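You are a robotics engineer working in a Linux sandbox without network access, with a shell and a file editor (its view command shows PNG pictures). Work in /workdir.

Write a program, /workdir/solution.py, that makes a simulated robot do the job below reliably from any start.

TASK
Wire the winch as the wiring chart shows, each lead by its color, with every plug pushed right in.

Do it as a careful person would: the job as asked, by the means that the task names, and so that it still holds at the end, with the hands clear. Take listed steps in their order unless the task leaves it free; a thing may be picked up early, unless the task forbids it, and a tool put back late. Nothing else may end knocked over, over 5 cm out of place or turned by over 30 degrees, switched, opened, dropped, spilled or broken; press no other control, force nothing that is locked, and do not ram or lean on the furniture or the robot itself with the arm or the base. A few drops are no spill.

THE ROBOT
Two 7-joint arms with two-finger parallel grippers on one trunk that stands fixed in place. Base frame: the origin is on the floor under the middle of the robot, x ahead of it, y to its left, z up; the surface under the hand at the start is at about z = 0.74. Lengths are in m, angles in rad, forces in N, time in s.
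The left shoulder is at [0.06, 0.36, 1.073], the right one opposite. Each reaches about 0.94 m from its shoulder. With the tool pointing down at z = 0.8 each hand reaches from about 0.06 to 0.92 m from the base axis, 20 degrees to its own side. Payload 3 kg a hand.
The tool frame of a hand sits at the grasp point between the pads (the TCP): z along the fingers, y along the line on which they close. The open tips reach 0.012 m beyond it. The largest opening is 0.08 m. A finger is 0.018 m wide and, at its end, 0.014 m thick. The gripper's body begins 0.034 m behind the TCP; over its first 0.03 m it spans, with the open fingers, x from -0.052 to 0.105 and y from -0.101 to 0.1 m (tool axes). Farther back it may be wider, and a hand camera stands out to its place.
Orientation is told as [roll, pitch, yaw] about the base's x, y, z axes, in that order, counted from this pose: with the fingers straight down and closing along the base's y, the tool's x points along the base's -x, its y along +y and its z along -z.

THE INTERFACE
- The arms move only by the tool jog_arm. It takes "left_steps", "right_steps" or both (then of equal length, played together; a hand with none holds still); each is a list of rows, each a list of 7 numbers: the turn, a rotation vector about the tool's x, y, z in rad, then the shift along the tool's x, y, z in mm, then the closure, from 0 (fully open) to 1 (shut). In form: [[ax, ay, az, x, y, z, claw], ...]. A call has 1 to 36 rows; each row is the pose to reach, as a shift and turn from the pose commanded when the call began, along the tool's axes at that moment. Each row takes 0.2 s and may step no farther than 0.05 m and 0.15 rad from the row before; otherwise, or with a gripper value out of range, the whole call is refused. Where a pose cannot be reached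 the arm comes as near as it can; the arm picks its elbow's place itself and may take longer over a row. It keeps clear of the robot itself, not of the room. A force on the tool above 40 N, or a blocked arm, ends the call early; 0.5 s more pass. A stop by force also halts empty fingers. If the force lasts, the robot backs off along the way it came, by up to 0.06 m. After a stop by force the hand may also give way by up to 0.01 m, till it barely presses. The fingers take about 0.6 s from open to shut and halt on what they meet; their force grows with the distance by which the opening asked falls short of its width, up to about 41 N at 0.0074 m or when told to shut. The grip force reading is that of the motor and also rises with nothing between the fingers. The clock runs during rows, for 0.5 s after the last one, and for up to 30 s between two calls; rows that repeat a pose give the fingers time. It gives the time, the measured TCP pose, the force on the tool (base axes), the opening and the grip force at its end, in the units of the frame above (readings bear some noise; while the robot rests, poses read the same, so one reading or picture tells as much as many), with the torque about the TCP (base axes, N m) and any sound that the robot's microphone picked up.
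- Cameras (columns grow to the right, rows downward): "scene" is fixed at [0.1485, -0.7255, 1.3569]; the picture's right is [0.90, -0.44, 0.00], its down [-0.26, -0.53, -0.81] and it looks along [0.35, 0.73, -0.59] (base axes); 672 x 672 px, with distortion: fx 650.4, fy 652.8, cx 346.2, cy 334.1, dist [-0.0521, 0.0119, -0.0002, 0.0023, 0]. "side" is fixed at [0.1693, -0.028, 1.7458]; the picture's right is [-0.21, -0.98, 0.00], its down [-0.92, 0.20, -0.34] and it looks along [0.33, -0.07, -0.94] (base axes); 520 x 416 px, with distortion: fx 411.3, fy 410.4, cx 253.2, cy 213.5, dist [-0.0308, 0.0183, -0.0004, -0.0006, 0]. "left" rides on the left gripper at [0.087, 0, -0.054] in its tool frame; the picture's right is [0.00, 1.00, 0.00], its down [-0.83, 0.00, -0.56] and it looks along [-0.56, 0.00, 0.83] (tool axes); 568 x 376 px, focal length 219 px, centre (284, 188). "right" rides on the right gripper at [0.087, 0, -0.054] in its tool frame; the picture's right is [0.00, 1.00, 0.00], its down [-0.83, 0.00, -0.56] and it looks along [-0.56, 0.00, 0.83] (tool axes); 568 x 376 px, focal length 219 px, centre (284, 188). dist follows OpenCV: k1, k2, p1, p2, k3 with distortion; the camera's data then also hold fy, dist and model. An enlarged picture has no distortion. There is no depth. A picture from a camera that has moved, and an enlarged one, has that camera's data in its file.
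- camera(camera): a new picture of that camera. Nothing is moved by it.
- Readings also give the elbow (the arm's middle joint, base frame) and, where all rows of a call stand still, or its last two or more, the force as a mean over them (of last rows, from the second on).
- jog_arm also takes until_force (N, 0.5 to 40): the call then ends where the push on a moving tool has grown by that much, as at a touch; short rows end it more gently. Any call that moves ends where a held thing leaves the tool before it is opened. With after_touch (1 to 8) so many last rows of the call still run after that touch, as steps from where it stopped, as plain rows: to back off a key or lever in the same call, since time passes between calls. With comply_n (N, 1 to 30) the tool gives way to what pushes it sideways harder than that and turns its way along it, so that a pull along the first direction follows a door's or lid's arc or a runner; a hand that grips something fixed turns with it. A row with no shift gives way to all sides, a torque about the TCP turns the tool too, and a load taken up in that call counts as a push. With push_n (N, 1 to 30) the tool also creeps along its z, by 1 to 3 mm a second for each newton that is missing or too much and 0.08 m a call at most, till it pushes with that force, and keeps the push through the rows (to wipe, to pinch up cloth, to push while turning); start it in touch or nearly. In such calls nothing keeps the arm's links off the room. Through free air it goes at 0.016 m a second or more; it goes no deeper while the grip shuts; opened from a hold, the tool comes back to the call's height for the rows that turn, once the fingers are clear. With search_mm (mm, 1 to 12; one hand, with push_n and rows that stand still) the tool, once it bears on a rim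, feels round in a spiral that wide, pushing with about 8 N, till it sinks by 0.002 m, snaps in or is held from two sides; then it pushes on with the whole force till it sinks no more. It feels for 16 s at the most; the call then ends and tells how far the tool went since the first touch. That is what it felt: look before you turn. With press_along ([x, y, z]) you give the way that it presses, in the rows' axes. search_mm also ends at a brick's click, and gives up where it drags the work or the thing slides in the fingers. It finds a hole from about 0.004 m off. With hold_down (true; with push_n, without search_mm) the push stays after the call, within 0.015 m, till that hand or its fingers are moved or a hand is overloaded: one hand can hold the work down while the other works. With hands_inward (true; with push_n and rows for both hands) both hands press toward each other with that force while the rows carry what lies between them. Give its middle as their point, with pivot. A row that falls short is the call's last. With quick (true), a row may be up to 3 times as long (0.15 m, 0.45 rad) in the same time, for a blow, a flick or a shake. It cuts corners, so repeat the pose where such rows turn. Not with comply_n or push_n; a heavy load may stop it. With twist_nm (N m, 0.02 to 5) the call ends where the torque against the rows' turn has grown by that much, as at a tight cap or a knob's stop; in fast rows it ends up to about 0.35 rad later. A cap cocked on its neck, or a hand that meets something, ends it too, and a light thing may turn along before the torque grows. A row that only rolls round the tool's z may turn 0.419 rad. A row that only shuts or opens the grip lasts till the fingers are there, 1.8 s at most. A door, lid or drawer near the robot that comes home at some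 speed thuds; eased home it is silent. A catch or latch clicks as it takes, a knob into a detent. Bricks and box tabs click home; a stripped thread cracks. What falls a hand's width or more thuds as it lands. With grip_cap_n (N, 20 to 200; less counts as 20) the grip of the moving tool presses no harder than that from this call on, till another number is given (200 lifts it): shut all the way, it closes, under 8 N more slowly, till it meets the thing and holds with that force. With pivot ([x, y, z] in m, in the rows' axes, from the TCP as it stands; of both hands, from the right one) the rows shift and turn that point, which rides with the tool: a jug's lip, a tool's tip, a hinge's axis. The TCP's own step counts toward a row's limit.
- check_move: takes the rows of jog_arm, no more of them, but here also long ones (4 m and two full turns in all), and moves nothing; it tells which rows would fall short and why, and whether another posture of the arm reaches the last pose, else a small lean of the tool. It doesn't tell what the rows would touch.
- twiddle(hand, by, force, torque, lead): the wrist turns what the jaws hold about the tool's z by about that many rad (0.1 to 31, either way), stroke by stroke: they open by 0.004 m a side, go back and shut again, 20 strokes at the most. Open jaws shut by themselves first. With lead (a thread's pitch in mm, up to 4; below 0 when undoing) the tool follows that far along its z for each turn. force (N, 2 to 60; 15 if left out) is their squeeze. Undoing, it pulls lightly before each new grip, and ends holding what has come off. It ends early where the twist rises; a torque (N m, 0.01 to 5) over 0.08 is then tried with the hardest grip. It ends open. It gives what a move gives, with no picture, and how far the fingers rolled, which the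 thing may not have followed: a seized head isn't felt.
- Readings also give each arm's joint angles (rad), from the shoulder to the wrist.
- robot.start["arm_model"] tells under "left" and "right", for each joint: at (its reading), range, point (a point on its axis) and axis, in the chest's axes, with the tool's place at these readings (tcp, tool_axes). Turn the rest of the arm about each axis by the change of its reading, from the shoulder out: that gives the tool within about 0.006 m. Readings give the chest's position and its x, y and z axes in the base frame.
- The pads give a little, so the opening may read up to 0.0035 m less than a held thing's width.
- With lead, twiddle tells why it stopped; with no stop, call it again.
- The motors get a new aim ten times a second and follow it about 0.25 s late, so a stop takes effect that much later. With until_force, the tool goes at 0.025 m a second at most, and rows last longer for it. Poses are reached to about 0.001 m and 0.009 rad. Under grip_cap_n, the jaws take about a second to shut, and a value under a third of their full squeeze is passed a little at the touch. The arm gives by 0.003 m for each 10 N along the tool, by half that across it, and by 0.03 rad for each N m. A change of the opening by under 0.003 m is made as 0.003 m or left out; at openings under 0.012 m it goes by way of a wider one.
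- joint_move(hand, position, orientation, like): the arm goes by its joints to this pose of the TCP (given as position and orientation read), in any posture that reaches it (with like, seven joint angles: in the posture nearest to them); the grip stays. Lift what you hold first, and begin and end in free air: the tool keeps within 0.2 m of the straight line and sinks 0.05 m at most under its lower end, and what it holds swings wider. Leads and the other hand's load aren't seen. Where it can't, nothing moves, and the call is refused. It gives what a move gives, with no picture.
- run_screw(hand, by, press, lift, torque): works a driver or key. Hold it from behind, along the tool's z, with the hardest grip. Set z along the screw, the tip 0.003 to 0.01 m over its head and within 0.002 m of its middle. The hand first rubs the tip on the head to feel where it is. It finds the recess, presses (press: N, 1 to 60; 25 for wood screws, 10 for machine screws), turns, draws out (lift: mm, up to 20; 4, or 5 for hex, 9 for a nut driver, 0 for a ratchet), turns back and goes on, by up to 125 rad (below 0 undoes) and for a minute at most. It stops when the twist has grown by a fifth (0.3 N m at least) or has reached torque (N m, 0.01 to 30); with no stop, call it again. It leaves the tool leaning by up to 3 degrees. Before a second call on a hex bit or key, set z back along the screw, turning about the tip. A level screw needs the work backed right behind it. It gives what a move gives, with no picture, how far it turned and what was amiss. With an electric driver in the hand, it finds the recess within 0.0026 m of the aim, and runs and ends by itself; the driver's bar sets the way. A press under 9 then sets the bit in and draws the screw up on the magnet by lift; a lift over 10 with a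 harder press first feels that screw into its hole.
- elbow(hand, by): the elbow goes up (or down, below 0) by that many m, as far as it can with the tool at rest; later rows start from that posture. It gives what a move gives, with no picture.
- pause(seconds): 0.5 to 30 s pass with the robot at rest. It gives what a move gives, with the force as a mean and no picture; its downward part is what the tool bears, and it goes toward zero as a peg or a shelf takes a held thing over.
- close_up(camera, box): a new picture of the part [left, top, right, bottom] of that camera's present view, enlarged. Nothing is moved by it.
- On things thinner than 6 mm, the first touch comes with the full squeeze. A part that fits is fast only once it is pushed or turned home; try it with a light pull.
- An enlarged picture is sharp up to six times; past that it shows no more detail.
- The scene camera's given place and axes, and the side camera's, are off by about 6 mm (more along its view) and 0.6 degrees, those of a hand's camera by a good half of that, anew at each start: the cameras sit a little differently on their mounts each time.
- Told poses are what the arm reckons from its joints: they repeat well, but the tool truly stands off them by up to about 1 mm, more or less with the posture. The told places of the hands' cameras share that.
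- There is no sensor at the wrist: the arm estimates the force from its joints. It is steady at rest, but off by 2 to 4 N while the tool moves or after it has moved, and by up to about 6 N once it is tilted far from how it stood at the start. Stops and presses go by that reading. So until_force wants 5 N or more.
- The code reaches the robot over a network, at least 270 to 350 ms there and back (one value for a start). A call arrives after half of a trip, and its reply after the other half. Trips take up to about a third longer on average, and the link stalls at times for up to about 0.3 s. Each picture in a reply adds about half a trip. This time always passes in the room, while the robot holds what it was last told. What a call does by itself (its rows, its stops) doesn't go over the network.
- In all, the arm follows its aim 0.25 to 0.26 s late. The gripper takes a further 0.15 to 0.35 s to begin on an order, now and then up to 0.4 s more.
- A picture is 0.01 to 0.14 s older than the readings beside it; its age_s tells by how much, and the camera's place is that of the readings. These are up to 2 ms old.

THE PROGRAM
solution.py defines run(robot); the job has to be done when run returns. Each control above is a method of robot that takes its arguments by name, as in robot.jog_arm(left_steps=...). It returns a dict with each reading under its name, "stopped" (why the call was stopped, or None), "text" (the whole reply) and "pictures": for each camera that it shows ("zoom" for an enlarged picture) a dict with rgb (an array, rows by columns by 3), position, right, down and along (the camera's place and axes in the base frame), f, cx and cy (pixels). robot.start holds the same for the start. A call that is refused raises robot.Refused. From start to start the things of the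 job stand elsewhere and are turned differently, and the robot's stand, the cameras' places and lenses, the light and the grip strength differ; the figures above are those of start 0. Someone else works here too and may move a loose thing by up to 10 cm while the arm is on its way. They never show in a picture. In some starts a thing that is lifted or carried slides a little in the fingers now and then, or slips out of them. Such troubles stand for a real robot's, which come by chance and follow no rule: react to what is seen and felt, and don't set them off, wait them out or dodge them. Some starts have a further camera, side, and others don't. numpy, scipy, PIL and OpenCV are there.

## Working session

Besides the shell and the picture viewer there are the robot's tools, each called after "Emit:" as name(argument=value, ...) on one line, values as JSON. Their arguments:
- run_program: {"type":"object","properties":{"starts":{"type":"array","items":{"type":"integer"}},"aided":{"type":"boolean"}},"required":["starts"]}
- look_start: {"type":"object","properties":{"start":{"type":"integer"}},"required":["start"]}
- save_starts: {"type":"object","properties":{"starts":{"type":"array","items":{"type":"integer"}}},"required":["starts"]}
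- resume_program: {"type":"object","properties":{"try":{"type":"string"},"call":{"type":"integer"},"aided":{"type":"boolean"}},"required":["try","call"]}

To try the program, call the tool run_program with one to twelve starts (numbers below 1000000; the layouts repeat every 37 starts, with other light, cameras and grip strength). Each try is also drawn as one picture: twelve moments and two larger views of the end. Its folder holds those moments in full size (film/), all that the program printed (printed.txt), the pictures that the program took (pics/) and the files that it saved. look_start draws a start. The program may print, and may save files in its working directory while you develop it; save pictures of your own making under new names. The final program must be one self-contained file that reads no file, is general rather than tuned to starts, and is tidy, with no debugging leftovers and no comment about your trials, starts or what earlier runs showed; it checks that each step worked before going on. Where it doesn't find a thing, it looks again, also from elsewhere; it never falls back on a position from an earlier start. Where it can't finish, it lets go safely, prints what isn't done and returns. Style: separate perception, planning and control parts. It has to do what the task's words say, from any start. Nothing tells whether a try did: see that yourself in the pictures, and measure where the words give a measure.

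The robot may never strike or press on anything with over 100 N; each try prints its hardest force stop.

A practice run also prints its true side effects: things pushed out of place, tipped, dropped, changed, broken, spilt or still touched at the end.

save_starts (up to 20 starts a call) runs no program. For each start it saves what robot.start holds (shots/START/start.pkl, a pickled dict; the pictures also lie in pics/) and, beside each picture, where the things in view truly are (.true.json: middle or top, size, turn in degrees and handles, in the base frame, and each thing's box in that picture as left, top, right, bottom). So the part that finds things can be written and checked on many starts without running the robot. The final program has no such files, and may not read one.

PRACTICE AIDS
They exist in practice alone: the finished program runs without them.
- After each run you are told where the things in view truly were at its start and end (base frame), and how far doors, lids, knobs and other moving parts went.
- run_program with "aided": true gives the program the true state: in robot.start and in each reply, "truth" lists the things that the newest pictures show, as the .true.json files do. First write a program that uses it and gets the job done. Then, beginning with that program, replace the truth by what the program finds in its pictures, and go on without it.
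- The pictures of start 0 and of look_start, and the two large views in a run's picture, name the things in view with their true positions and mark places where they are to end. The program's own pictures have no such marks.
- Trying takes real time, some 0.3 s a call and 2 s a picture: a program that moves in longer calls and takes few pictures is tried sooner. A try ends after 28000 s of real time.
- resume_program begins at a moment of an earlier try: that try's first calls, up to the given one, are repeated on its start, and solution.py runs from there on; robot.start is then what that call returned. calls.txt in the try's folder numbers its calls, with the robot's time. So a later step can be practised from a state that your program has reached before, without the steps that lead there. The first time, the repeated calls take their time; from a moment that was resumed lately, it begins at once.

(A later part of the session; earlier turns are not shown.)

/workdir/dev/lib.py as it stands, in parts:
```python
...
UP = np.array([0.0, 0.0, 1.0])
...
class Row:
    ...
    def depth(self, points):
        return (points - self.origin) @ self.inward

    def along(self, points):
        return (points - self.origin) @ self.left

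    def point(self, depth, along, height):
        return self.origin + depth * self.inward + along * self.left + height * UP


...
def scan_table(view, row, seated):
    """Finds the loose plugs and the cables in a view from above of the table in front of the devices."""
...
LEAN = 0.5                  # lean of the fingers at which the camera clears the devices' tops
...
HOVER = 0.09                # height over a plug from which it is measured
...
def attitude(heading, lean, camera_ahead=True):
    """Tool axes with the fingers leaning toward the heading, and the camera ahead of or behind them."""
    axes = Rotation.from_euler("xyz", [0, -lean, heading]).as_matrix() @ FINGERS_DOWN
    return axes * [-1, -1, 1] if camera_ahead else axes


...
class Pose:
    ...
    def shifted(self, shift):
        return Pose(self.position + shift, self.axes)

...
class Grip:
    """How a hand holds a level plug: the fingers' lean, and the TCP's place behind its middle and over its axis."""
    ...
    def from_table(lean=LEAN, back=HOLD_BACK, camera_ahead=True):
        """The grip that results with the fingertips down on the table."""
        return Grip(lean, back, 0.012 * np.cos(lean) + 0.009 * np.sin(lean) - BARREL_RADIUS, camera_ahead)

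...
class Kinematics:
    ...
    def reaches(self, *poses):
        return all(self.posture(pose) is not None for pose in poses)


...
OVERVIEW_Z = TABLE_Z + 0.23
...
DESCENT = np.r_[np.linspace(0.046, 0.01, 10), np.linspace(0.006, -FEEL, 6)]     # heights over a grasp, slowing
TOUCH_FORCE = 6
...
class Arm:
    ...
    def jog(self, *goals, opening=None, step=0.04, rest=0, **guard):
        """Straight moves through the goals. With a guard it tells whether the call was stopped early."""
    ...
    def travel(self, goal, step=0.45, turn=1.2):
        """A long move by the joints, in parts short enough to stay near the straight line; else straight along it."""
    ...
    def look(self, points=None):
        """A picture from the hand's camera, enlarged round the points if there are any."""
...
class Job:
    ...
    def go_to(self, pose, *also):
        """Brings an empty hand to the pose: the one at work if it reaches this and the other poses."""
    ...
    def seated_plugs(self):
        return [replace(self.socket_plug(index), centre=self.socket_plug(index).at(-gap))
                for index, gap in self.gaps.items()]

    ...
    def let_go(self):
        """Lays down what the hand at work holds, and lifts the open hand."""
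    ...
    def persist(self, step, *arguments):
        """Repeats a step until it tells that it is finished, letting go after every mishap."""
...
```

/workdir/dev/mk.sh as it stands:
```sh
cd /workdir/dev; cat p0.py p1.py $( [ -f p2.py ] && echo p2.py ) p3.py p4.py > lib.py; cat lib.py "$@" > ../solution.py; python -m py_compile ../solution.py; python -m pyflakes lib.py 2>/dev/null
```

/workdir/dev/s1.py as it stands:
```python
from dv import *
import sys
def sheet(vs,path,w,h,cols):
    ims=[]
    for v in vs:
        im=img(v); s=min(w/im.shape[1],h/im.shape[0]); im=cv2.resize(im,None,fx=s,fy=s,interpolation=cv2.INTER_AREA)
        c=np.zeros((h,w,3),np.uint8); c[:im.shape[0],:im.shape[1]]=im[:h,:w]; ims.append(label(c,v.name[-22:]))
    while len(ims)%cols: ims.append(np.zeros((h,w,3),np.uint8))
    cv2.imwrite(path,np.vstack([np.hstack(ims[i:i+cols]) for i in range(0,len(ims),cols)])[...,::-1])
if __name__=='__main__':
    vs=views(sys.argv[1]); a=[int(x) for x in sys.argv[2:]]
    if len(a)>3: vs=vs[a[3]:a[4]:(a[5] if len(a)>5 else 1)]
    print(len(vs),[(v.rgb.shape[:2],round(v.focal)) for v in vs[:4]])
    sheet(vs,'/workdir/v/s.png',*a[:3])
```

View /workdir/runs/021_start181/film.png

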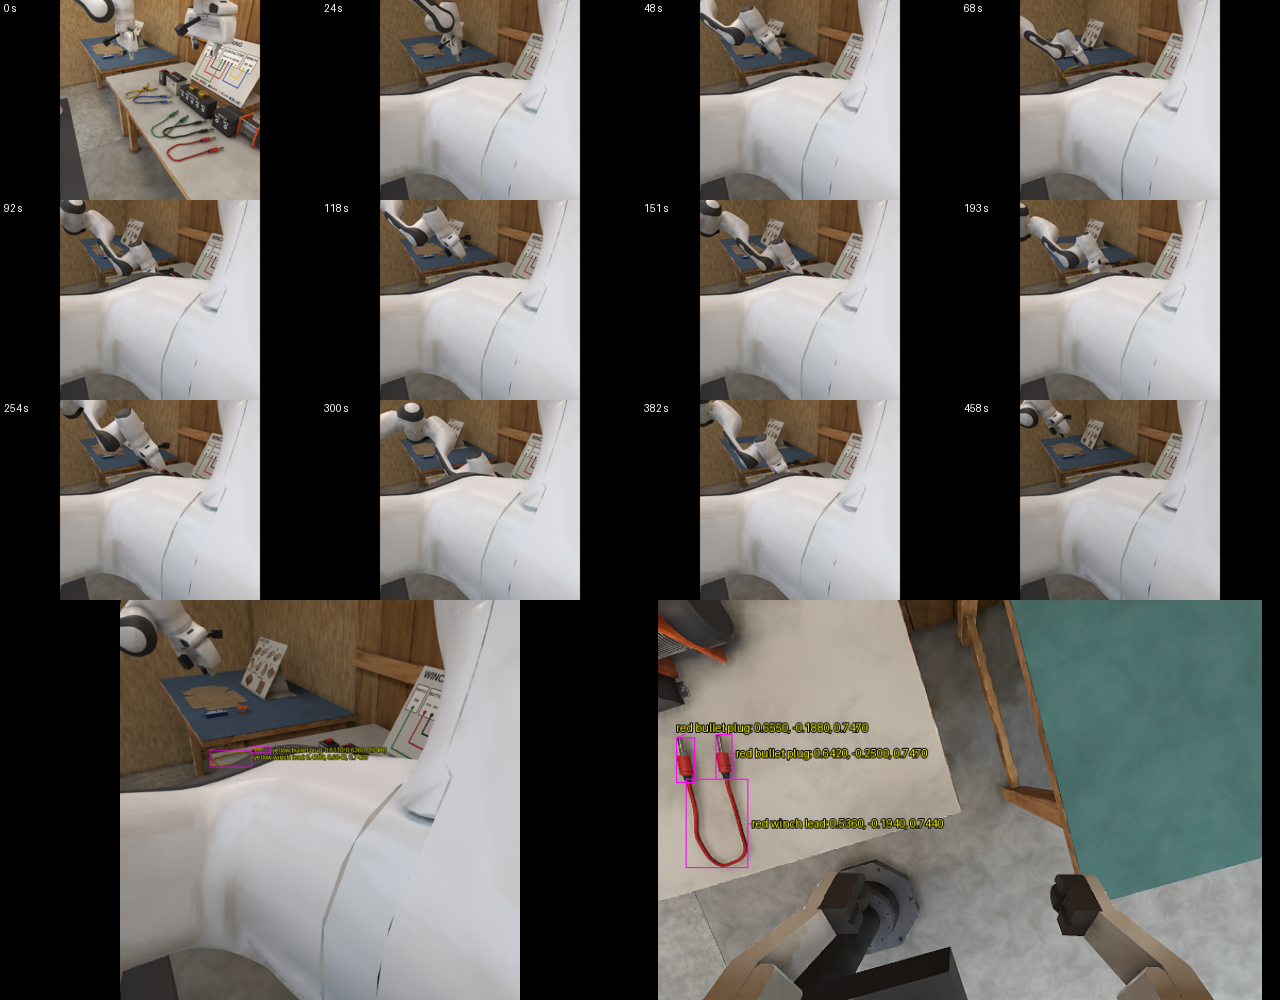

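```bash
cd /workdir/dev && grep -v "look" ../runs/018_start181/log.txt | awk '$1>=107 && $1<=122 || /PRINT/' | cut -c1-330 | head -30; ls ../runs/021_start181 | head -30; head -5 ../runs/021_start181/calls.txt;  sed -n 112,120p ../runs/021_start181/calls.txt
```

```text
PRINT The green plug sits badly in the fingers or did not go in; taking it anew.
108 jm l t 228.1 [0.5707, 0.1519, 0.97] [0.005, 0.504, -3.14] w 0.0281 F [1.6, -0.7, 1.2] q [-1.1, 0.92, 1.6, 2.36, -1.61, 1.0, -1.72] real 2 
110 jm l t 233.1 [0.6417, 0.1773, 0.8455] [0.002, 0.501, 2.157] w 0.0281 F [0.2, 0.6, 1.6] q [-1.03, 1.33, 1.26, 2.09, -1.53, 0.69, -3.1] real 4 
112 jog4 l t 237.5 [0.6407, 0.1776, 0.8052] [0.001, 0.499, 2.15] w 0.0372 F [1.5, 0.1, -0.2] q [-1.0, 1.38, 1.19, 2.06, -1.6, 0.65, -3.09] real 4 
113 jog16 l t 241.5 [0.6409, 0.1781, 0.7554] [0.0, 0.499, 2.15] w 0.037 F [0.5, 1.2, 4.7] q [-0.95, 1.44, 1.1, 2.0, -1.68, 0.59, -3.08] real 7 
114 jog1 l t 243.2 [0.641, 0.1785, 0.7561] [0.0, 0.499, 2.148] w 0.0137 F [0.3, -0.8, 1.4] q [-0.95, 1.44, 1.1, 2.0, -1.67, 0.59, -3.08] real 3 
115 jog4 l t 244.9 [0.6306, 0.1783, 0.8141] [0.002, 0.497, 2.149] w 0.0137 F [2.1, -1.2, -1.6] q [-1.02, 1.35, 1.2, 2.1, -1.6, 0.65, -3.08] real 5 
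116 jm l t 247.6 [0.6173, 0.1466, 0.804] [0.0, 0.496, 2.789] w 0.0131 F [11.4, 16.5, -4.5] q [-0.87, 1.2, 1.16, 2.14, -1.98, 0.75, -1.98] real 9 ['stops so far: 1, the hardest at 51 N', 'stopped (left hand): the force on the tool passed its limit at 51 N (the readings are from']
PRINT Trying again: the left hand was stopped: stopped (left hand): the force on the tool passed its limit at 51 N (the readings are from after the stop); the commanded pose is now the measured one.
117 jog9 l t 250.3 [0.6147, 0.1446, 0.7592] [0.0, 0.496, 2.791] w 0.0131 F [8.4, 9.3, 1.4] q [-0.81, 1.26, 1.08, 2.09, -2.08, 0.74, -1.93] real 9 ['stops so far: 1, the hardest at 51 N']
118 jog2 l t 253.3 [0.6179, 0.1485, 0.7593] [0.004, 0.496, 2.793] w 0.0281 F [0.9, 0.2, 2.7] q [-0.82, 1.26, 1.08, 2.09, -2.08, 0.72, -1.94] real 12 ['stops so far: 1, the hardest at 51 N']
119 jog3 l t 256.0 [0.6281, 0.1448, 0.8254] [0.017, 0.475, 2.786] w 0.0285 F [8.8, 1.0, -7.3] q [-0.86, 1.16, 1.18, 2.12, -1.86, 0.74, -2.06] real 9 ['stops so far: 2, the hardest at 51 N', 'stopped in row 3 (left hand): the force on the tool passed its limit at 47 N (the readings']
120 jm l t 257.4 [0.6342, 0.1572, 0.8424] [0.049, 0.471, 2.854] w 0.0302 F [16.1, -11.1, -21.0] q [-0.91, 1.17, 1.23, 2.13, -1.83, 0.76, -2.06] real 4 ['stops so far: 3, the hardest at 51 N', 'stopped (left hand): the force on the tool passed its limit at 45 N (the readings are from']
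121 jm l t 258.8 [0.6407, 0.1483, 0.8453] [0.043, 0.452, 2.893] w 0.0285 F [11.6, 3.9, -18.2] q [-0.87, 1.16, 1.23, 2.1, -1.79, 0.8, -2.03] real 4 ['stops so far: 4, the hardest at 51 N', 'stopped (left hand): the force on the tool passed its limit at 45 N (the readings are from']
122 jm l t 260.2 [0.6412, 0.156, 0.8465] [0.07, 0.443, 2.911] w 0.027 F [13.6, -8.1, -19.8] q [-0.89, 1.16, 1.24, 2.1, -1.77, 0.78, -2.05] real 4 ['stops so far: 5, the hardest at 51 N', 'stopped (left hand): the force on the tool passed its limit at 46 N (the readings are from']
PRINT Trying again: no loose black plug was seen.
PRINT Trying again: no loose black plug was seen.
PRINT Trying again: no loose black plug was seen.
PRINT Trying again: no loose black plug was seen.
PRINT Trying again: no loose black plug was seen.
PRINT Trying again: no loose black plug was seen.
PRINT Trying again: no loose black plug was seen.
PRINT Trying again: no loose black plug was seen.
PRINT Trying again: no loose black plug was seen.
PRINT Trying again: no loose black plug was seen.
PRINT Trying again: no hand can take the black plug.
PRINT Trying again: no hand can take the black plug.
PRINT Trying again: no hand can take the black plug.
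PRINT Trying again: the black plug is not where it was.
PRINT Trying again: no hand can take the black plug.
calls.txt
film
film.png
log.txt
pics
printed.txt
solution.py
v003_find.pkl
v005_take.pkl
v012_insert.pkl
v017_inspect.pkl
v019_find.pkl
v021_take.pkl
v029_insert.pkl
v034_inspect.pkl
v036_inspect.pkl
v038_inspect.pkl
v040_find.pkl
v044_find.pkl
v062_find.pkl
v064_take.pkl
v071_insert.pkl
v076_inspect.pkl
v078_find.pkl
v080_take.pkl
v088_insert.pkl
v093_inspect.pkl
1 1.3 s jog_arm
2 1.7 s close_up
3 2.3 s close_up
4 4.7 s jog_arm
5 5.1 s close_up
112 244.7 s jog_arm
113 246.4 s jog_arm
114 248.1 s jog_arm
115 248.4 s camera
116 249.0 s camera
117 252.4 s joint_move
118 254.1 s joint_move
119 254.5 s camera
120 258.6 s joint_move
```

```bash
cd /workdir/dev && sh mk.sh hook.py && tail -5 ../solution.py
```

```text
(no output)
```

Emit:
run_program(starts=[207,218,220,169,244,255,257,206,110,111,112,113])

```text
start 207: the program ran to its end; ended at 705 s after 324 calls; force stops 0; side effects: none; picture: runs/022_start207/film.png
truly, at the start (base frame, m): green winch lead middle [0.578, -0.05, 0.745]; green bullet plug middle [0.659, 0.04, 0.747], turned -56.0 degrees; green bullet plug middle [0.687, -0.009, 0.748], turned -55.0 degrees; red winch lead middle [0.588, -0.274, 0.744]; red bullet plug middle [0.697, -0.223, 0.747], turned -80.0 degrees; red bullet plug middle [0.707, -0.286, 0.747], turned -80.0 degrees; black winch lead middle [0.614, -0.102, 0.745]; black bullet plug middle [0.732, -0.081, 0.747], turned -94.0 degrees; black bullet plug middle [0.726, -0.142, 0.747], turned -94.0 degrees; yellow winch lead middle [0.588, 0.241, 0.744]; yellow bullet plug middle [0.698, 0.289, 0.747], turned -81.0 degrees; yellow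 bullet plug middle [0.707, 0.226, 0.747], turned -82.0 degrees; blue winch lead middle [0.53, 0.123, 0.745]; blue bullet plug middle [0.642, 0.135, 0.748], turned 105.0 degrees; blue bullet plug middle [0.631, 0.09, 0.751], turned 63.0 degrees
truly, at the end (base frame, m): green winch lead middle [0.695, 0.22, 0.765]; green bullet plug middle [0.784, 0.345, 0.782], turned -90.0 degrees; green bullet plug middle [0.784, 0.09, 0.782], turned -90.0 degrees; red winch lead middle [0.694, 0.128, 0.764]; red bullet plug middle [0.784, 0.0, 0.782], turned -91.0 degrees; red bullet plug middle [0.784, 0.243, 0.782], turned -90.0 degrees; black winch lead middle [0.704, 0.137, 0.771]; black bullet plug middle [0.784, 0.045, 0.782], turned -91.0 degrees; black bullet plug middle [0.784, 0.187, 0.782], turned -89.0 degrees; yellow winch lead middle [0.672, -0.138, 0.762]; yellow bullet plug middle [0.784, -0.09, 0.782], turned -90.0 degrees; yellow bullet plug middle [0.784, -0.189, 0.782], turned -90.0 degrees; blue winch lead middle [0.688, -0.135, 0.774]; blue bullet plug middle [0.784, -0.045, 0.782], turned 90.0 degrees; blue bullet plug middle [0.784, -0.241, 0.782], turned 89.0 degrees
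All plugs are home.

start 218: the program ran to its end; ended at 746 s after 336 calls; force stops 0; side effects: none; picture: runs/022_start218/film.png
truly, at the start (base frame, m): green winch lead middle [0.533, -0.028, 0.744]; green bullet plug middle [0.63, 0.044, 0.747], turned -69.0 degrees; green bullet plug middle [0.651, -0.016, 0.748], turned -69.0 degrees; red winch lead middle [0.536, -0.194, 0.744]; red bullet plug middle [0.655, -0.188, 0.747], turned -102.0 degrees; red bullet plug middle [0.642, -0.25, 0.747], turned -102.0 degrees; black winch lead middle [0.579, -0.082, 0.745]; black bullet plug middle [0.698, -0.077, 0.747], turned -103.0 degrees; black bullet plug middle [0.684, -0.139, 0.747], turned -104.0 degrees; yellow winch lead middle [0.539, 0.346, 0.746]; yellow bullet plug middle [0.635, 0.4, 0.75], turned 128.0 degrees; yellow bullet plug middle [0.65, 0.344, 0.747], turned 81.0 degrees; blue winch lead middle [0.565, 0.248, 0.744]; blue bullet plug middle [0.681, 0.221, 0.747], turned -118.0 degrees; blue bullet plug middle [0.651, 0.165, 0.747], turned -119.0 degrees
truly, at the end (base frame, m): green winch lead middle [0.645, 0.271, 0.765]; green bullet plug middle [0.734, 0.395, 0.782], turned -90.0 degrees; green bullet plug middle [0.734, 0.14, 0.782], turned -90.0 degrees; red winch lead middle [0.645, 0.178, 0.764]; red bullet plug middle [0.734, 0.05, 0.782], turned -91.0 degrees; red bullet plug middle [0.734, 0.293, 0.782], turned -90.0 degrees; black winch lead middle [0.654, 0.188, 0.771]; black bullet plug middle [0.734, 0.095, 0.782], turned -91.0 degrees; black bullet plug middle [0.734, 0.237, 0.782], turned -90.0 degrees; yellow winch lead middle [0.624, -0.075, 0.767]; yellow bullet plug middle [0.734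, -0.139, 0.782], turned 90.0 degrees; yellow bullet plug middle [0.734, -0.04, 0.782], turned 90.0 degrees; blue winch lead middle [0.635, -0.093, 0.77]; blue bullet plug middle [0.734, -0.191, 0.782], turned -91.0 degrees; blue bullet plug middle [0.734, 0.005, 0.782], turned -89.0 degrees
All plugs are home.

start 220: the program ran to its end; ended at 700 s after 334 calls; force stops 0; side effects: none; picture: runs/022_start220/film.png
truly, at the start (base frame, m): green winch lead middle [0.488, 0.039, 0.743]; green bullet plug middle [0.603, 0.005, 0.747], turned -122.0 degrees; green bullet plug middle [0.569, -0.049, 0.747], turned -122.0 degrees; red winch lead middle [0.399, -0.23, 0.745]; red bullet plug middle [0.514, -0.24, 0.747], turned 92.0 degrees; red bullet plug middle [0.479, -0.298, 0.75], turned 41.0 degrees; black winch lead middle [0.456, -0.155, 0.744]; black bullet plug middle [0.567, -0.11, 0.747], turned -83.0 degrees; black bullet plug middle [0.574, -0.173, 0.747], turned -83.0 degrees; yellow winch lead middle [0.439, 0.29, 0.744]; yellow bullet plug middle [0.553, 0.324, 0.747], turned -89.0 degrees; yellow bullet plug middle [0.555, 0.26, 0.747], turned -89.0 degrees; blue winch lead middle [0.505, 0.187, 0.744]; blue bullet plug middle [0.622, 0.214, 0.747], turned -92.0 degrees; blue bullet plug middle [0.619, 0.151, 0.747], turned -92.0 degrees
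truly, at the end (base frame, m): green winch lead middle [0.596, 0.224, 0.766]; green bullet plug middle [0.684, 0.345, 0.782], turned -90.0 degrees; green bullet plug middle [0.684, 0.09, 0.782], turned -90.0 degrees; red winch lead middle [0.596, 0.131, 0.765]; red bullet plug middle [0.684, 0.243, 0.782], turned 91.0 degrees; red bullet plug middle [0.684, 0.0, 0.782], turned 89.0 degrees; black winch lead middle [0.605, 0.138, 0.773]; black bullet plug middle [0.684, 0.045, 0.782], turned -91.0 degrees; black bullet plug middle [0.684, 0.187, 0.782], turned -90.0 degrees; yellow winch lead middle [0.572, -0.138, 0.762]; yellow bullet plug middle [0.684, -0.09, 0.782], turned -90.0 degrees; yellow bullet plug middle [0.684, -0.189, 0.782], turned -90.0 degrees; blue winch lead middle [0.588, -0.136, 0.771]; blue bullet plug middle [0.684, -0.241, 0.782], turned -90.0 degrees; blue bullet plug middle [0.684, -0.045, 0.782], turned -90.0 degrees
All plugs are home.

start 169: the program ran to its end; ended at 601 s after 277 calls; force stops 0; side effects: none; picture: runs/022_start169/film.png
truly, at the start (base frame, m): green winch lead middle [0.526, 0.138, 0.743]; green bullet plug middle [0.642, 0.107, 0.747], turned -121.0 degrees; green bullet plug middle [0.609, 0.052, 0.747], turned -121.0 degrees; red winch lead middle [0.474, -0.173, 0.746]; red bullet plug middle [0.578, -0.23, 0.748], turned -133.0 degrees; red bullet plug middle [0.543, -0.27, 0.747], turned -130.0 degrees; black winch lead middle [0.513, -0.127, 0.744]; black bullet plug middle [0.584, -0.031, 0.747], turned -53.0 degrees; black bullet plug middle [0.623, -0.081, 0.747], turned -52.0 degrees; yellow winch lead middle [0.447, 0.226, 0.743]; yellow bullet plug middle [0.559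, 0.267, 0.747], turned -85.0 degrees; yellow bullet plug middle [0.564, 0.203, 0.747], turned -85.0 degrees; blue winch lead middle [0.567, 0.219, 0.751]; blue bullet plug middle [0.683, 0.242, 0.747], turned -96.0 degrees; blue bullet plug middle [0.677, 0.178, 0.747], turned -96.0 degrees
truly, at the end (base frame, m): green winch lead middle [0.647, 0.273, 0.764]; green bullet plug middle [0.734, 0.395, 0.782], turned -90.0 degrees; green bullet plug middle [0.734, 0.14, 0.782], turned -90.0 degrees; red winch lead middle [0.645, 0.178, 0.763]; red bullet plug middle [0.734, 0.05, 0.782], turned -91.0 degrees; red bullet plug middle [0.734, 0.293, 0.782], turned -90.0 degrees; black winch lead middle [0.653, 0.188, 0.772]; black bullet plug middle [0.734, 0.095, 0.782], turned -91.0 degrees; black bullet plug middle [0.734, 0.237, 0.782], turned -90.0 degrees; yellow winch lead middle [0.622, -0.087, 0.763]; yellow bullet plug middle [0.734, -0.04, 0.782], turned -90.0 degrees; yellow bullet plug middle [0.734, -0.139, 0.782], turned -90.0 degrees; blue winch lead middle [0.637, -0.084, 0.772]; blue bullet plug middle [0.734, -0.191, 0.782], turned -91.0 degrees; blue bullet plug middle [0.734, 0.005, 0.782], turned -90.0 degrees
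All plugs are home.

start 244: the program ran to its end; ended at 764 s after 357 calls; force stops 0; side effects: none; picture: runs/022_start244/film.png
truly, at the start (base frame, m): green winch lead middle [0.578, -0.05, 0.745]; green bullet plug middle [0.659, 0.04, 0.747], turned -56.0 degrees; green bullet plug middle [0.687, -0.009, 0.748], turned -55.0 degrees; red winch lead middle [0.588, -0.274, 0.744]; red bullet plug middle [0.697, -0.223, 0.747], turned -80.0 degrees; red bullet plug middle [0.707, -0.286, 0.747], turned -80.0 degrees; black winch lead middle [0.614, -0.102, 0.745]; black bullet plug middle [0.732, -0.081, 0.747], turned -94.0 degrees; black bullet plug middle [0.726, -0.142, 0.747], turned -94.0 degrees; yellow winch lead middle [0.588, 0.241, 0.744]; yellow bullet plug middle [0.698, 0.289, 0.747], turned -81.0 degrees; yellow bullet plug middle [0.707, 0.226, 0.747], turned -82.0 degrees; blue winch lead middle [0.53, 0.123, 0.745]; blue bullet plug middle [0.642, 0.135, 0.748], turned 105.0 degrees; blue bullet plug middle [0.631, 0.09, 0.751], turned 63.0 degrees
truly, at the end (base frame, m): green winch lead middle [0.695, 0.221, 0.765]; green bullet plug middle [0.784, 0.345, 0.782], turned -90.0 degrees; green bullet plug middle [0.784, 0.09, 0.782], turned -90.0 degrees; red winch lead middle [0.694, 0.127, 0.764]; red bullet plug middle [0.784, 0.0, 0.782], turned -91.0 degrees; red bullet plug middle [0.784, 0.243, 0.782], turned -89.0 degrees; black winch lead middle [0.704, 0.137, 0.771]; black bullet plug middle [0.784, 0.045, 0.782], turned -91.0 degrees; black bullet plug middle [0.784, 0.187, 0.782], turned -89.0 degrees; yellow winch lead middle [0.672, -0.138, 0.764]; yellow bullet plug middle [0.784,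 -0.09, 0.782], turned -90.0 degrees; yellow bullet plug middle [0.784, -0.189, 0.782], turned -90.0 degrees; blue winch lead middle [0.687, -0.136, 0.776]; blue bullet plug middle [0.784, -0.045, 0.782], turned 90.0 degrees; blue bullet plug middle [0.784, -0.241, 0.782], turned 89.0 degrees
Trying again: stopped in row 4 (left hand): the held thing left the tool.
Trying again: stopped in row 4 (right hand): the held thing left the tool.
All plugs are home.

start 255: the program ran to its end; ended at 704 s after 329 calls; force stops 0; side effects: none; picture: runs/022_start255/film.png
truly, at the start (base frame, m): green winch lead middle [0.533, -0.028, 0.744]; green bullet plug middle [0.63, 0.044, 0.747], turned -69.0 degrees; green bullet plug middle [0.651, -0.016, 0.748], turned -69.0 degrees; red winch lead middle [0.536, -0.194, 0.744]; red bullet plug middle [0.655, -0.188, 0.747], turned -102.0 degrees; red bullet plug middle [0.642, -0.25, 0.747], turned -102.0 degrees; black winch lead middle [0.579, -0.082, 0.745]; black bullet plug middle [0.698, -0.077, 0.747], turned -103.0 degrees; black bullet plug middle [0.684, -0.139, 0.747], turned -104.0 degrees; yellow winch lead middle [0.539, 0.346, 0.746]; yellow bullet plug middle [0.635, 0.4, 0.75], turned 128.0 degrees; yellow bullet plug middle [0.65, 0.344, 0.747], turned 81.0 degrees; blue winch lead middle [0.565, 0.248, 0.744]; blue bullet plug middle [0.681, 0.221, 0.747], turned -118.0 degrees; blue bullet plug middle [0.651, 0.165, 0.747], turned -119.0 degrees
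truly, at the end (base frame, m): green winch lead middle [0.645, 0.271, 0.765]; green bullet plug middle [0.734, 0.395, 0.782], turned -90.0 degrees; green bullet plug middle [0.734, 0.14, 0.782], turned -90.0 degrees; red winch lead middle [0.645, 0.178, 0.764]; red bullet plug middle [0.734, 0.05, 0.782], turned -91.0 degrees; red bullet plug middle [0.734, 0.293, 0.782], turned -90.0 degrees; black winch lead middle [0.654, 0.187, 0.77]; black bullet plug middle [0.734, 0.095, 0.782], turned -91.0 degrees; black bullet plug middle [0.734, 0.237, 0.782], turned -90.0 degrees; yellow winch lead middle [0.622, -0.088, 0.765]; yellow bullet plug middle [0.734, -0.139, 0.782], turned 90.0 degrees; yellow bullet plug middle [0.734, -0.04, 0.782], turned 90.0 degrees; blue winch lead middle [0.642, -0.082, 0.773]; blue bullet plug middle [0.734, -0.191, 0.782], turned -90.0 degrees; blue bullet plug middle [0.734, 0.005, 0.782], turned -90.0 degrees
Trying again: stopped in row 4 (right hand): the held thing left the tool.
All plugs are home.

start 257: the program ran to its end; ended at 711 s after 334 calls; force stops 0; side effects: none; picture: runs/022_start257/film.png
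truly, at the start (base frame, m): green winch lead middle [0.488, 0.039, 0.743]; green bullet plug middle [0.603, 0.005, 0.747], turned -122.0 degrees; green bullet plug middle [0.569, -0.049, 0.747], turned -122.0 degrees; red winch lead middle [0.399, -0.23, 0.745]; red bullet plug middle [0.514, -0.24, 0.747], turned 92.0 degrees; red bullet plug middle [0.479, -0.298, 0.75], turned 41.0 degrees; black winch lead middle [0.456, -0.155, 0.744]; black bullet plug middle [0.567, -0.11, 0.747], turned -83.0 degrees; black bullet plug middle [0.574, -0.173, 0.747], turned -83.0 degrees; yellow winch lead middle [0.439, 0.29, 0.744]; yellow bullet plug middle [0.553, 0.324, 0.747], turned -89.0 degrees; yellow bullet plug middle [0.555, 0.26, 0.747], turned -89.0 degrees; blue winch lead middle [0.505, 0.187, 0.744]; blue bullet plug middle [0.622, 0.214, 0.747], turned -92.0 degrees; blue bullet plug middle [0.619, 0.151, 0.747], turned -92.0 degrees
truly, at the end (base frame, m): green winch lead middle [0.596, 0.223, 0.766]; green bullet plug middle [0.684, 0.345, 0.782], turned -90.0 degrees; green bullet plug middle [0.684, 0.09, 0.782], turned -90.0 degrees; red winch lead middle [0.596, 0.13, 0.765]; red bullet plug middle [0.684, 0.243, 0.782], turned 91.0 degrees; red bullet plug middle [0.684, 0.0, 0.782], turned 89.0 degrees; black winch lead middle [0.606, 0.138, 0.773]; black bullet plug middle [0.684, 0.045, 0.782], turned -91.0 degrees; black bullet plug middle [0.684, 0.187, 0.782], turned -90.0 degrees; yellow winch lead middle [0.572, -0.137, 0.763]; yellow bullet plug middle [0.684, -0.09, 0.782], turned -90.0 degrees; yellow bullet plug middle [0.684, -0.189, 0.782], turned -91.0 degrees; blue winch lead middle [0.589, -0.135, 0.772]; blue bullet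 plug middle [0.684, -0.241, 0.782], turned -91.0 degrees; blue bullet plug middle [0.684, -0.045, 0.782], turned -90.0 degrees
All plugs are home.

start 206: the program ran to its end; ended at 698 s after 335 calls; force stops 0; side effects: none; picture: runs/022_start206/film.png
truly, at the start (base frame, m): green winch lead middle [0.526, 0.138, 0.743]; green bullet plug middle [0.642, 0.107, 0.747], turned -121.0 degrees; green bullet plug middle [0.609, 0.052, 0.747], turned -121.0 degrees; red winch lead middle [0.474, -0.173, 0.746]; red bullet plug middle [0.578, -0.23, 0.748], turned -133.0 degrees; red bullet plug middle [0.543, -0.27, 0.747], turned -130.0 degrees; black winch lead middle [0.513, -0.127, 0.744]; black bullet plug middle [0.584, -0.031, 0.747], turned -53.0 degrees; black bullet plug middle [0.623, -0.081, 0.747], turned -52.0 degrees; yellow winch lead middle [0.447, 0.226, 0.743]; yellow bullet plug middle [0.559, 0.267, 0.747], turned -85.0 degrees; yellow bullet plug middle [0.564, 0.203, 0.747], turned -85.0 degrees; blue winch lead middle [0.567, 0.219, 0.751]; blue bullet plug middle [0.683, 0.242, 0.747], turned -96.0 degrees; blue bullet plug middle [0.677, 0.178, 0.747], turned -96.0 degrees
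truly, at the end (base frame, m): green winch lead middle [0.644, 0.27, 0.765]; green bullet plug middle [0.734, 0.395, 0.782], turned -90.0 degrees; green bullet plug middle [0.734, 0.14, 0.782], turned -90.0 degrees; red winch lead middle [0.644, 0.176, 0.765]; red bullet plug middle [0.734, 0.05, 0.782], turned -91.0 degrees; red bullet plug middle [0.734, 0.293, 0.782], turned -89.0 degrees; black winch lead middle [0.655, 0.188, 0.769]; black bullet plug middle [0.734, 0.095, 0.782], turned -91.0 degrees; black bullet plug middle [0.734, 0.237, 0.782], turned -89.0 degrees; yellow winch lead middle [0.622, -0.087, 0.763]; yellow bullet plug middle [0.734, -0.04, 0.782], turned -90.0 degrees; yellow bullet plug middle [0.734, -0.139, 0.782], turned -90.0 degrees; blue winch lead middle [0.637, -0.084, 0.772]; blue bullet plug middle [0.734, -0.191, 0.782], turned -91.0 degrees; blue bullet plug middle [0.734, 0.005, 0.782], turned -90.0 degrees
Trying again: stopped in row 4 (left hand): the held thing left the tool.
Trying again: no hand can take the red plug.
Trying again: no hand can take the red plug.
Trying again: no hand can take the red plug.
Laying the red lead out anew.
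All plugs are home.

start 110: the program ran to its end; ended at 629 s after 303 calls; force stops 0; side effects: none; picture: runs/022_start110/film.png
truly, at the start (base frame, m): green winch lead middle [0.439, 0.038, 0.743]; green bullet plug middle [0.558, 0.057, 0.747], turned -97.0 degrees; green bullet plug middle [0.55, -0.007, 0.747], turned -97.0 degrees; red winch lead middle [0.467, -0.189, 0.744]; red bullet plug middle [0.585, -0.169, 0.747], turned -96.0 degrees; red bullet plug middle [0.579, -0.233, 0.747], turned -96.0 degrees; black winch lead middle [0.374, -0.059, 0.744]; black bullet plug middle [0.494, -0.055, 0.747], turned -104.0 degrees; black bullet plug middle [0.479, -0.117, 0.747], turned -104.0 degrees; yellow winch lead middle [0.456, 0.372, 0.744]; yellow bullet plug middle [0.574, 0.388, 0.747], turned -98.0 degrees; yellow bullet plug middle [0.566, 0.325, 0.747], turned -98.0 degrees; blue winch lead middle [0.449, 0.191, 0.744]; blue bullet plug middle [0.565, 0.222, 0.747], turned -91.0 degrees; blue bullet plug middle [0.564, 0.158, 0.747], turned -91.0 degrees
truly, at the end (base frame, m): green winch lead middle [0.545, 0.271, 0.765]; green bullet plug middle [0.634, 0.395, 0.782], turned -90.0 degrees; green bullet plug middle [0.634, 0.14, 0.782], turned -90.0 degrees; red winch lead middle [0.545, 0.178, 0.764]; red bullet plug middle [0.634, 0.05, 0.782], turned -91.0 degrees; red bullet plug middle [0.634, 0.293, 0.782], turned -89.0 degrees; black winch lead middle [0.555, 0.188, 0.77]; black bullet plug middle [0.634, 0.095, 0.782], turned -91.0 degrees; black bullet plug middle [0.634, 0.237, 0.782], turned -89.0 degrees; yellow winch lead middle [0.522, -0.087, 0.763]; yellow bullet plug middle [0.634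, -0.04, 0.782], turned -90.0 degrees; yellow bullet plug middle [0.634, -0.139, 0.782], turned -90.0 degrees; blue winch lead middle [0.54, -0.085, 0.772]; blue bullet plug middle [0.634, -0.191, 0.782], turned -91.0 degrees; blue bullet plug middle [0.634, 0.005, 0.782], turned -90.0 degrees
All plugs are home.

start 111: the program ran to its end; ended at 644 s after 304 calls; force stops 0; side effects: none; picture: runs/022_start111/film.png
truly, at the start (base frame, m): green winch lead middle [0.416, -0.048, 0.743]; green bullet plug middle [0.536, -0.038, 0.747], turned -101.0 degrees; green bullet plug middle [0.524, -0.101, 0.747], turned -101.0 degrees; red winch lead middle [0.411, -0.377, 0.744]; red bullet plug middle [0.509, -0.308, 0.747], turned -70.0 degrees; red bullet plug middle [0.53, -0.368, 0.747], turned -70.0 degrees; black winch lead middle [0.429, -0.222, 0.744]; black bullet plug middle [0.54, -0.177, 0.747], turned -83.0 degrees; black bullet plug middle [0.547, -0.241, 0.747], turned -83.0 degrees; yellow winch lead middle [0.417, 0.24, 0.744]; yellow bullet plug middle [0.529, 0.282, 0.747], turned -85.0 degrees; yellow bullet plug middle [0.534, 0.218, 0.747], turned -85.0 degrees; blue winch lead middle [0.435, 0.089, 0.744]; blue bullet plug middle [0.527, 0.165, 0.747], turned -66.0 degrees; blue bullet plug middle [0.553, 0.106, 0.747], turned -66.0 degrees
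truly, at the end (base frame, m): green winch lead middle [0.545, 0.171, 0.765]; green bullet plug middle [0.634, 0.295, 0.782], turned -90.0 degrees; green bullet plug middle [0.634, 0.04, 0.782], turned -90.0 degrees; red winch lead middle [0.545, 0.078, 0.764]; red bullet plug middle [0.634, -0.05, 0.782], turned -91.0 degrees; red bullet plug middle [0.634, 0.193, 0.782], turned -90.0 degrees; black winch lead middle [0.554, 0.088, 0.771]; black bullet plug middle [0.634, -0.005, 0.782], turned -91.0 degrees; black bullet plug middle [0.634, 0.137, 0.782], turned -90.0 degrees; yellow winch lead middle [0.522, -0.189, 0.762]; yellow bullet plug middle [0.634, -0.14, 0.782], turned -90.0 degrees; yellow bullet plug middle [0.634, -0.239, 0.782], turned -90.0 degrees; blue winch lead middle [0.539, -0.186, 0.771]; blue bullet plug middle [0.634, -0.291, 0.782], turned -90.0 degrees; blue bullet plug middle [0.634, -0.095, 0.782], turned -90.0 degrees
All plugs are home.

start 112: the program ran to its end; ended at 660 s after 317 calls; force stops 0; side effects: none; picture: runs/022_start112/film.png
truly, at the start (base frame, m): green winch lead middle [0.567, 0.093, 0.743]; green bullet plug middle [0.678, 0.138, 0.747], turned -83.0 degrees; green bullet plug middle [0.685, 0.074, 0.747], turned -83.0 degrees; red winch lead middle [0.604, -0.134, 0.746]; red bullet plug middle [0.717, -0.11, 0.748], turned -93.0 degrees; red bullet plug middle [0.72, -0.146, 0.747], turned -81.0 degrees; black winch lead middle [0.597, -0.063, 0.746]; black bullet plug middle [0.701, 0.003, 0.747], turned -71.0 degrees; black bullet plug middle [0.711, -0.057, 0.748], turned -69.0 degrees; yellow winch lead middle [0.617, 0.472, 0.744]; yellow bullet plug middle [0.72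, 0.534, 0.747], turned -74.0 degrees; yellow bullet plug middle [0.737, 0.472, 0.747], turned -74.0 degrees; blue winch lead middle [0.516, 0.295, 0.744]; blue bullet plug middle [0.636, 0.294, 0.747], turned -106.0 degrees; blue bullet plug middle [0.618, 0.233, 0.747], turned -106.0 degrees
truly, at the end (base frame, m): green winch lead middle [0.694, 0.37, 0.765]; green bullet plug middle [0.784, 0.495, 0.782], turned -90.0 degrees; green bullet plug middle [0.784, 0.24, 0.782], turned -90.0 degrees; red winch lead middle [0.7, 0.277, 0.765]; red bullet plug middle [0.784, 0.15, 0.782], turned -91.0 degrees; red bullet plug middle [0.784, 0.393, 0.782], turned -90.0 degrees; black winch lead middle [0.691, 0.271, 0.767]; black bullet plug middle [0.784, 0.195, 0.782], turned -91.0 degrees; black bullet plug middle [0.784, 0.337, 0.782], turned -89.0 degrees; yellow winch lead middle [0.671, 0.013, 0.764]; yellow bullet plug middle [0.784, 0.06, 0.782], turned -90.0 degrees; yellow bullet plug middle [0.784, -0.039, 0.782], turned -90.0 degrees; blue winch lead middle [0.693, 0.017, 0.773]; blue bullet plug middle [0.784, -0.091, 0.782], turned -91.0 degrees; blue bullet plug middle [0.784, 0.105, 0.782], turned -90.0 degrees
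Trying again: stopped in row 4 (left hand): the held thing left the tool.
Trying again: stopped (left hand): the held thing left the tool.
All plugs are home.

start 113: the program ran to its end; ended at 636 s after 304 calls; force stops 0; side effects: none; picture: runs/022_start113/film.png
truly, at the start (base frame, m): green winch lead middle [0.56, 0.063, 0.743]; green bullet plug middle [0.674, 0.099, 0.747], turned -88.0 degrees; green bullet plug middle [0.677, 0.035, 0.747], turned -88.0 degrees; red winch lead middle [0.52, -0.206, 0.744]; red bullet plug middle [0.626, -0.151, 0.747], turned -78.0 degrees; red bullet plug middle [0.639, -0.214, 0.747], turned -78.0 degrees; black winch lead middle [0.55, -0.034, 0.744]; black bullet plug middle [0.669, -0.04, 0.747], turned -108.0 degrees; black bullet plug middle [0.649, -0.1, 0.747], turned -108.0 degrees; yellow winch lead middle [0.565, 0.348, 0.744]; yellow bullet plug middle [0.675, 0.395, 0.747], turned -83.0 degrees; yellow bullet plug middle [0.683, 0.331, 0.747], turned -83.0 degrees; blue winch lead middle [0.521, 0.185, 0.744]; blue bullet plug middle [0.634, 0.223, 0.747], turned -87.0 degrees; blue bullet plug middle [0.638, 0.159, 0.747], turned -87.0 degrees
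truly, at the end (base frame, m): green winch lead middle [0.645, 0.321, 0.765]; green bullet plug middle [0.734, 0.445, 0.782], turned -90.0 degrees; green bullet plug middle [0.734, 0.19, 0.782], turned -90.0 degrees; red winch lead middle [0.644, 0.227, 0.764]; red bullet plug middle [0.734, 0.1, 0.782], turned -91.0 degrees; red bullet plug middle [0.734, 0.343, 0.782], turned -90.0 degrees; black winch lead middle [0.656, 0.238, 0.77]; black bullet plug middle [0.734, 0.145, 0.782], turned -91.0 degrees; black bullet plug middle [0.734, 0.287, 0.782], turned -90.0 degrees; yellow winch lead middle [0.622, -0.039, 0.762]; yellow bullet plug middle [0.734, 0.01, 0.782], turned -90.0 degrees; yellow bullet plug middle [0.734, -0.089, 0.782], turned -90.0 degrees; blue winch lead middle [0.638, -0.036, 0.771]; blue bullet plug middle [0.734, -0.141, 0.782], turned -90.0 degrees; blue bullet plug middle [0.734, 0.055, 0.782], turned -90.0 degrees
All plugs are home.
```

```bash
cd /workdir/dev && cat > snag.py <<'E'


# test hook: after the first lead is wired, pinch its cable and pull, so that the snag handling runs
_wire=Job.wire; _DONE=[]
def _wire2(self,first,second):
    _wire(self,first,second)
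    if _DONE: return
    def step():
        if _DONE: return True
        _DONE.append(1); row=self.row
        mid=(row.places[first]+row.places[second])/2
        sight=scan_table(self.go_to(Pose(row.point(-0.17,mid,OVERVIEW_Z),attitude(row.heading,LEAN))).look(),row,self.seated_plugs())
        pts=sight.cover[self.wiring[first]]; pts=pts[np.abs(row.along(pts)-mid)<0.01]; p=pts[np.argmin(row.depth(pts))]
        pose=Grip.from_table(0.0,0.0).pose(p,row.heading-np.pi/2+0.3)
        arm=self.go_to(pose.shifted(HOVER*UP))
        arm.jog(pose.shifted(0.05*UP),opening=0.04,rest=2)
        arm.jog(*(pose.shifted(h*UP) for h in DESCENT),until_force=TOUCH_FORCE)
        arm.jog(opening=0); arm.jog(arm.aim.shifted(0.05*UP))
        arm.travel(arm.aim.shifted(-0.05*row.inward-0.15*row.left),step=0.25)
        self.let_go()
        return True
    self.persist(step)
Job.wire=_wire2
E
sh mk.sh hook.py snag.py
```

```text
(no output)
```

Emit:
run_program(starts=[114])

```text
start 114: the program ran to its end; ended at 627 s after 299 calls; force stops 0; side effects: none; picture: runs/023_start114/film.png
truly, at the start (base frame, m): green winch lead middle [0.588, 0.142, 0.743]; green bullet plug middle [0.697, 0.194, 0.747], turned -80.0 degrees; green bullet plug middle [0.708, 0.131, 0.747], turned -80.0 degrees; red winch lead middle [0.587, -0.207, 0.744]; red bullet plug middle [0.68, -0.132, 0.747], turned -67.0 degrees; red bullet plug middle [0.705, -0.19, 0.747], turned -67.0 degrees; black winch lead middle [0.532, -0.017, 0.744]; black bullet plug middle [0.615, 0.069, 0.747], turned -60.0 degrees; black bullet plug middle [0.647, 0.013, 0.747], turned -60.0 degrees; yellow winch lead middle [0.538, 0.383, 0.745]; yellow bullet plug middle [0.636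, 0.46, 0.747], turned -63.0 degrees; yellow bullet plug middle [0.642, 0.416, 0.748], turned -54.0 degrees; blue winch lead middle [0.564, 0.314, 0.746]; blue bullet plug middle [0.674, 0.341, 0.747], turned -94.0 degrees; blue bullet plug middle [0.683, 0.286, 0.747], turned -90.0 degrees
truly, at the end (base frame, m): green winch lead middle [0.695, 0.372, 0.765]; green bullet plug middle [0.784, 0.495, 0.782], turned -90.0 degrees; green bullet plug middle [0.784, 0.24, 0.782], turned -90.0 degrees; red winch lead middle [0.694, 0.278, 0.763]; red bullet plug middle [0.784, 0.15, 0.782], turned -91.0 degrees; red bullet plug middle [0.784, 0.393, 0.782], turned -90.0 degrees; black winch lead middle [0.704, 0.287, 0.77]; black bullet plug middle [0.784, 0.195, 0.782], turned -91.0 degrees; black bullet plug middle [0.784, 0.337, 0.782], turned -90.0 degrees; yellow winch lead middle [0.672, 0.012, 0.763]; yellow bullet plug middle [0.784, 0.06, 0.782], turned -90.0 degrees; yellow bullet plug middle [0.784, -0.039, 0.782], turned -90.0 degrees; blue winch lead middle [0.689, 0.016, 0.772]; blue bullet plug middle [0.784, -0.091, 0.782], turned -91.0 degrees; blue bullet plug middle [0.784, 0.105, 0.782], turned -90.0 degrees
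Trying again: a pose is out of both hands' reach.
All plugs are home.
```

```bash
cd /workdir/dev && python - <<'E'
s=open('snag.py').read()
s=s.replace("""        pose=Grip.from_table(0.0,0.0).pose(p,row.heading-np.pi/2+0.3)
""","""        pose=next(q for q in (Grip.from_table(l,0.0,a).pose(p,row.heading+h) for l in (0.0,0.5) for a in (True,False) for h in (-1.4,1.4,-1.1,1.1)) if any(m.kinematics.reaches(q,q.shifted(HOVER*UP)) for m in self.arms.values()))
""").replace("arm=self.go_to(pose.shifted(HOVER*UP))","arm=self.go_to(pose.shifted(HOVER*UP),pose)")
open('snag.py','w').write(s)
E
sh mk.sh hook.py snag.py
```

```text
(no output)
```

Emit:
run_program(starts=[115])

```text
start 115: the program crashed; ended at 200 s after 95 calls; force stops 0; side effects: none; picture: runs/024_start115/film.png
truly, at the start (base frame, m): green winch lead middle [0.534, 0.037, 0.743]; green bullet plug middle [0.654, 0.053, 0.747], turned -95.0 degrees; green bullet plug middle [0.644, -0.01, 0.747], turned -99.0 degrees; red winch lead middle [0.594, -0.334, 0.744]; red bullet plug middle [0.712, -0.313, 0.747], turned -96.0 degrees; red bullet plug middle [0.706, -0.377, 0.747], turned -96.0 degrees; black winch lead middle [0.533, -0.05, 0.744]; black bullet plug middle [0.651, -0.069, 0.747], turned -115.0 degrees; black bullet plug middle [0.624, -0.127, 0.747], turned -115.0 degrees; yellow winch lead middle [0.512, 0.318, 0.744]; yellow bullet plug middle [0.624, 0.359, 0.747], turned -86.0 degrees; yellow bullet plug middle [0.629, 0.295, 0.747], turned -86.0 degrees; blue winch lead middle [0.538, 0.122, 0.745]; blue bullet plug middle [0.628, 0.199, 0.747], turned -65.0 degrees; blue bullet plug middle [0.655, 0.147, 0.747], turned -64.0 degrees
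truly, at the end (base frame, m): green winch lead middle [0.645, 0.219, 0.765]; green bullet plug middle [0.734, 0.345, 0.782], turned -90.0 degrees; green bullet plug middle [0.734, 0.09, 0.782], turned -90.0 degrees; red winch lead middle [0.594, -0.334, 0.744]; red bullet plug middle [0.712, -0.313, 0.747], turned -96.0 degrees; red bullet plug middle [0.706, -0.377, 0.747], turned -96.0 degrees; black winch lead middle [0.533, -0.05, 0.744]; black bullet plug middle [0.651, -0.069, 0.747], turned -115.0 degrees; black bullet plug middle [0.624, -0.127, 0.747], turned -115.0 degrees; yellow winch lead middle [0.484, 0.563, 0.744]; yellow bullet plug middle [0.608, 0.583, 0.747], turned -96.0 degrees; yellow bullet plug middle [0.584, 0.49, 0.747], turned -110.0 degrees; blue winch lead middle [0.484, 0.45, 0.744]; blue bullet plug middle [0.608, 0.461, 0.747], turned -101.0 degrees; blue bullet plug middle [0.581, 0.374, 0.747], turned -113.0 degrees
Traceback (most recent call last):
  File "solution.py", line 1396, in run
    try: _run(robot)
         ~~~~^^^^^^^
  File "solution.py", line 1333, in run
    job.work()
    ~~~~~~~~^^
  File "solution.py", line 1308, in work
    self.wire(*sockets)
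    ~~~~~~~~~^^^^^^^^^^
  File "solution.py", line 1421, in _wire2
    self.persist(step)
    ~~~~~~~~~~~~^^^^^^
  File "solution.py", line 1288, in persist
    if step(*arguments):
       ~~~~^^^^^^^^^^^^
  File "solution.py", line 1412, in step
    pts=sight.cover[self.wiring[first]]; pts=pts[np.abs(row.along(pts)-mid)<0.01]; p=pts[np.argmin(row.depth(pts))]
                                                                                         ~~~~~~~~~^^^^^^^^^^^^^^^^
ValueError: attempt to get argmin of an empty sequence
```

```bash
cd /workdir/dev && ls ../runs/024_start115/*.pkl | tail -3; cat sv.py; grep -n "Row" ../runs/024_start115/log.txt | cut -c1-250; grep -n "scan_table" ../runs/024_start115/log.txt | tail -1 | cut -c1-400; grep -n "pk.dump" hook.py
```

```text
../runs/024_start115/v088_insert.pkl
../runs/024_start115/v093_inspect.pkl
../runs/024_start115/v095_step.pkl
from s1 import *
import sys
vs=[]
for a in sys.argv[1:]:
    run,rng=a.split(':'); 
    allv=sorted(glob.glob(f'/workdir/runs/{run}/v*.pkl'),key=lambda f:int(f.split('/v')[-1].split('_')[0]))
    for r in rng.split(','):
        lo,hi=(r.split('-')*2)[:2]
        vs+=[loadv(f) for f in allv if int(lo)<=int(f.split('/v')[-1].split('_')[0])<=int(hi) and (lo==hi or 'inspect' not in f)]
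print(len(vs)); sheet(vs[:12],'/workdir/v/s.png',568,376,3)
7:    find_row 2.1s <Row 0.0032 [0.7394 0.0331 0.782 ] [0.3435, 0.241, 0.185, 0.0878, 0.0434, -0.002, -0.0464, -0.0918, -0.1893, -0.2403]> 
22:    adjust_row 2.9s [<Row -0.0013 [0.7398 0.0347 0.7836] [0.345, 0.2431, 0.1871, 0.0902, 0.0451, 0.0002, -0.0447, -0.0896, -0.1885, -0.2404]>, {'left': array([ 0.0027,  0.001 ,  0.0005, -0.0034, -0.0022,  0.0025]), 'right': array([-0.0009,  0.001 
124:    scan_table 1.6s [<yellow [0.5858, 0.4913, 0.7475] h=-19.6 p=0.0 s=1.00>, <blue [0.5821, 0.3744, 0.7475] h=-23.6 p=0.0 s=1.00>, <blue [0.6095, 0.4628, 0.7475] h=-10.6 p=0.0 s=1.00>, <black [0.6522, -0.0712, 0.7475] h=-26.0 p=0.0 s=1.00>, <black [0.6249, -0.1296, 0.7475] h=-25.6 p=0.0 s=0.78>] 
32:    _pk.dump(dict(rgb=v.rgb.astype(np.uint8),position=v.told_position,right=v.told_axes[:,0],down=v.told_axes[:,1],along=v.told_axes[:,2],f=v.focal,cx=v.middle[0],cy=v.middle[1],hand=v.hand,tool=(v.tool.position,v.tool.axes),opening=v.opening,mount=self.mount,truth=v.truth,points=points,row=_JOB[0].row and (_JOB[0].row.sockets,_JOB[0].row.heading),home=sorted(_JOB[0].gaps)),open(name+'.pkl','wb'))
```

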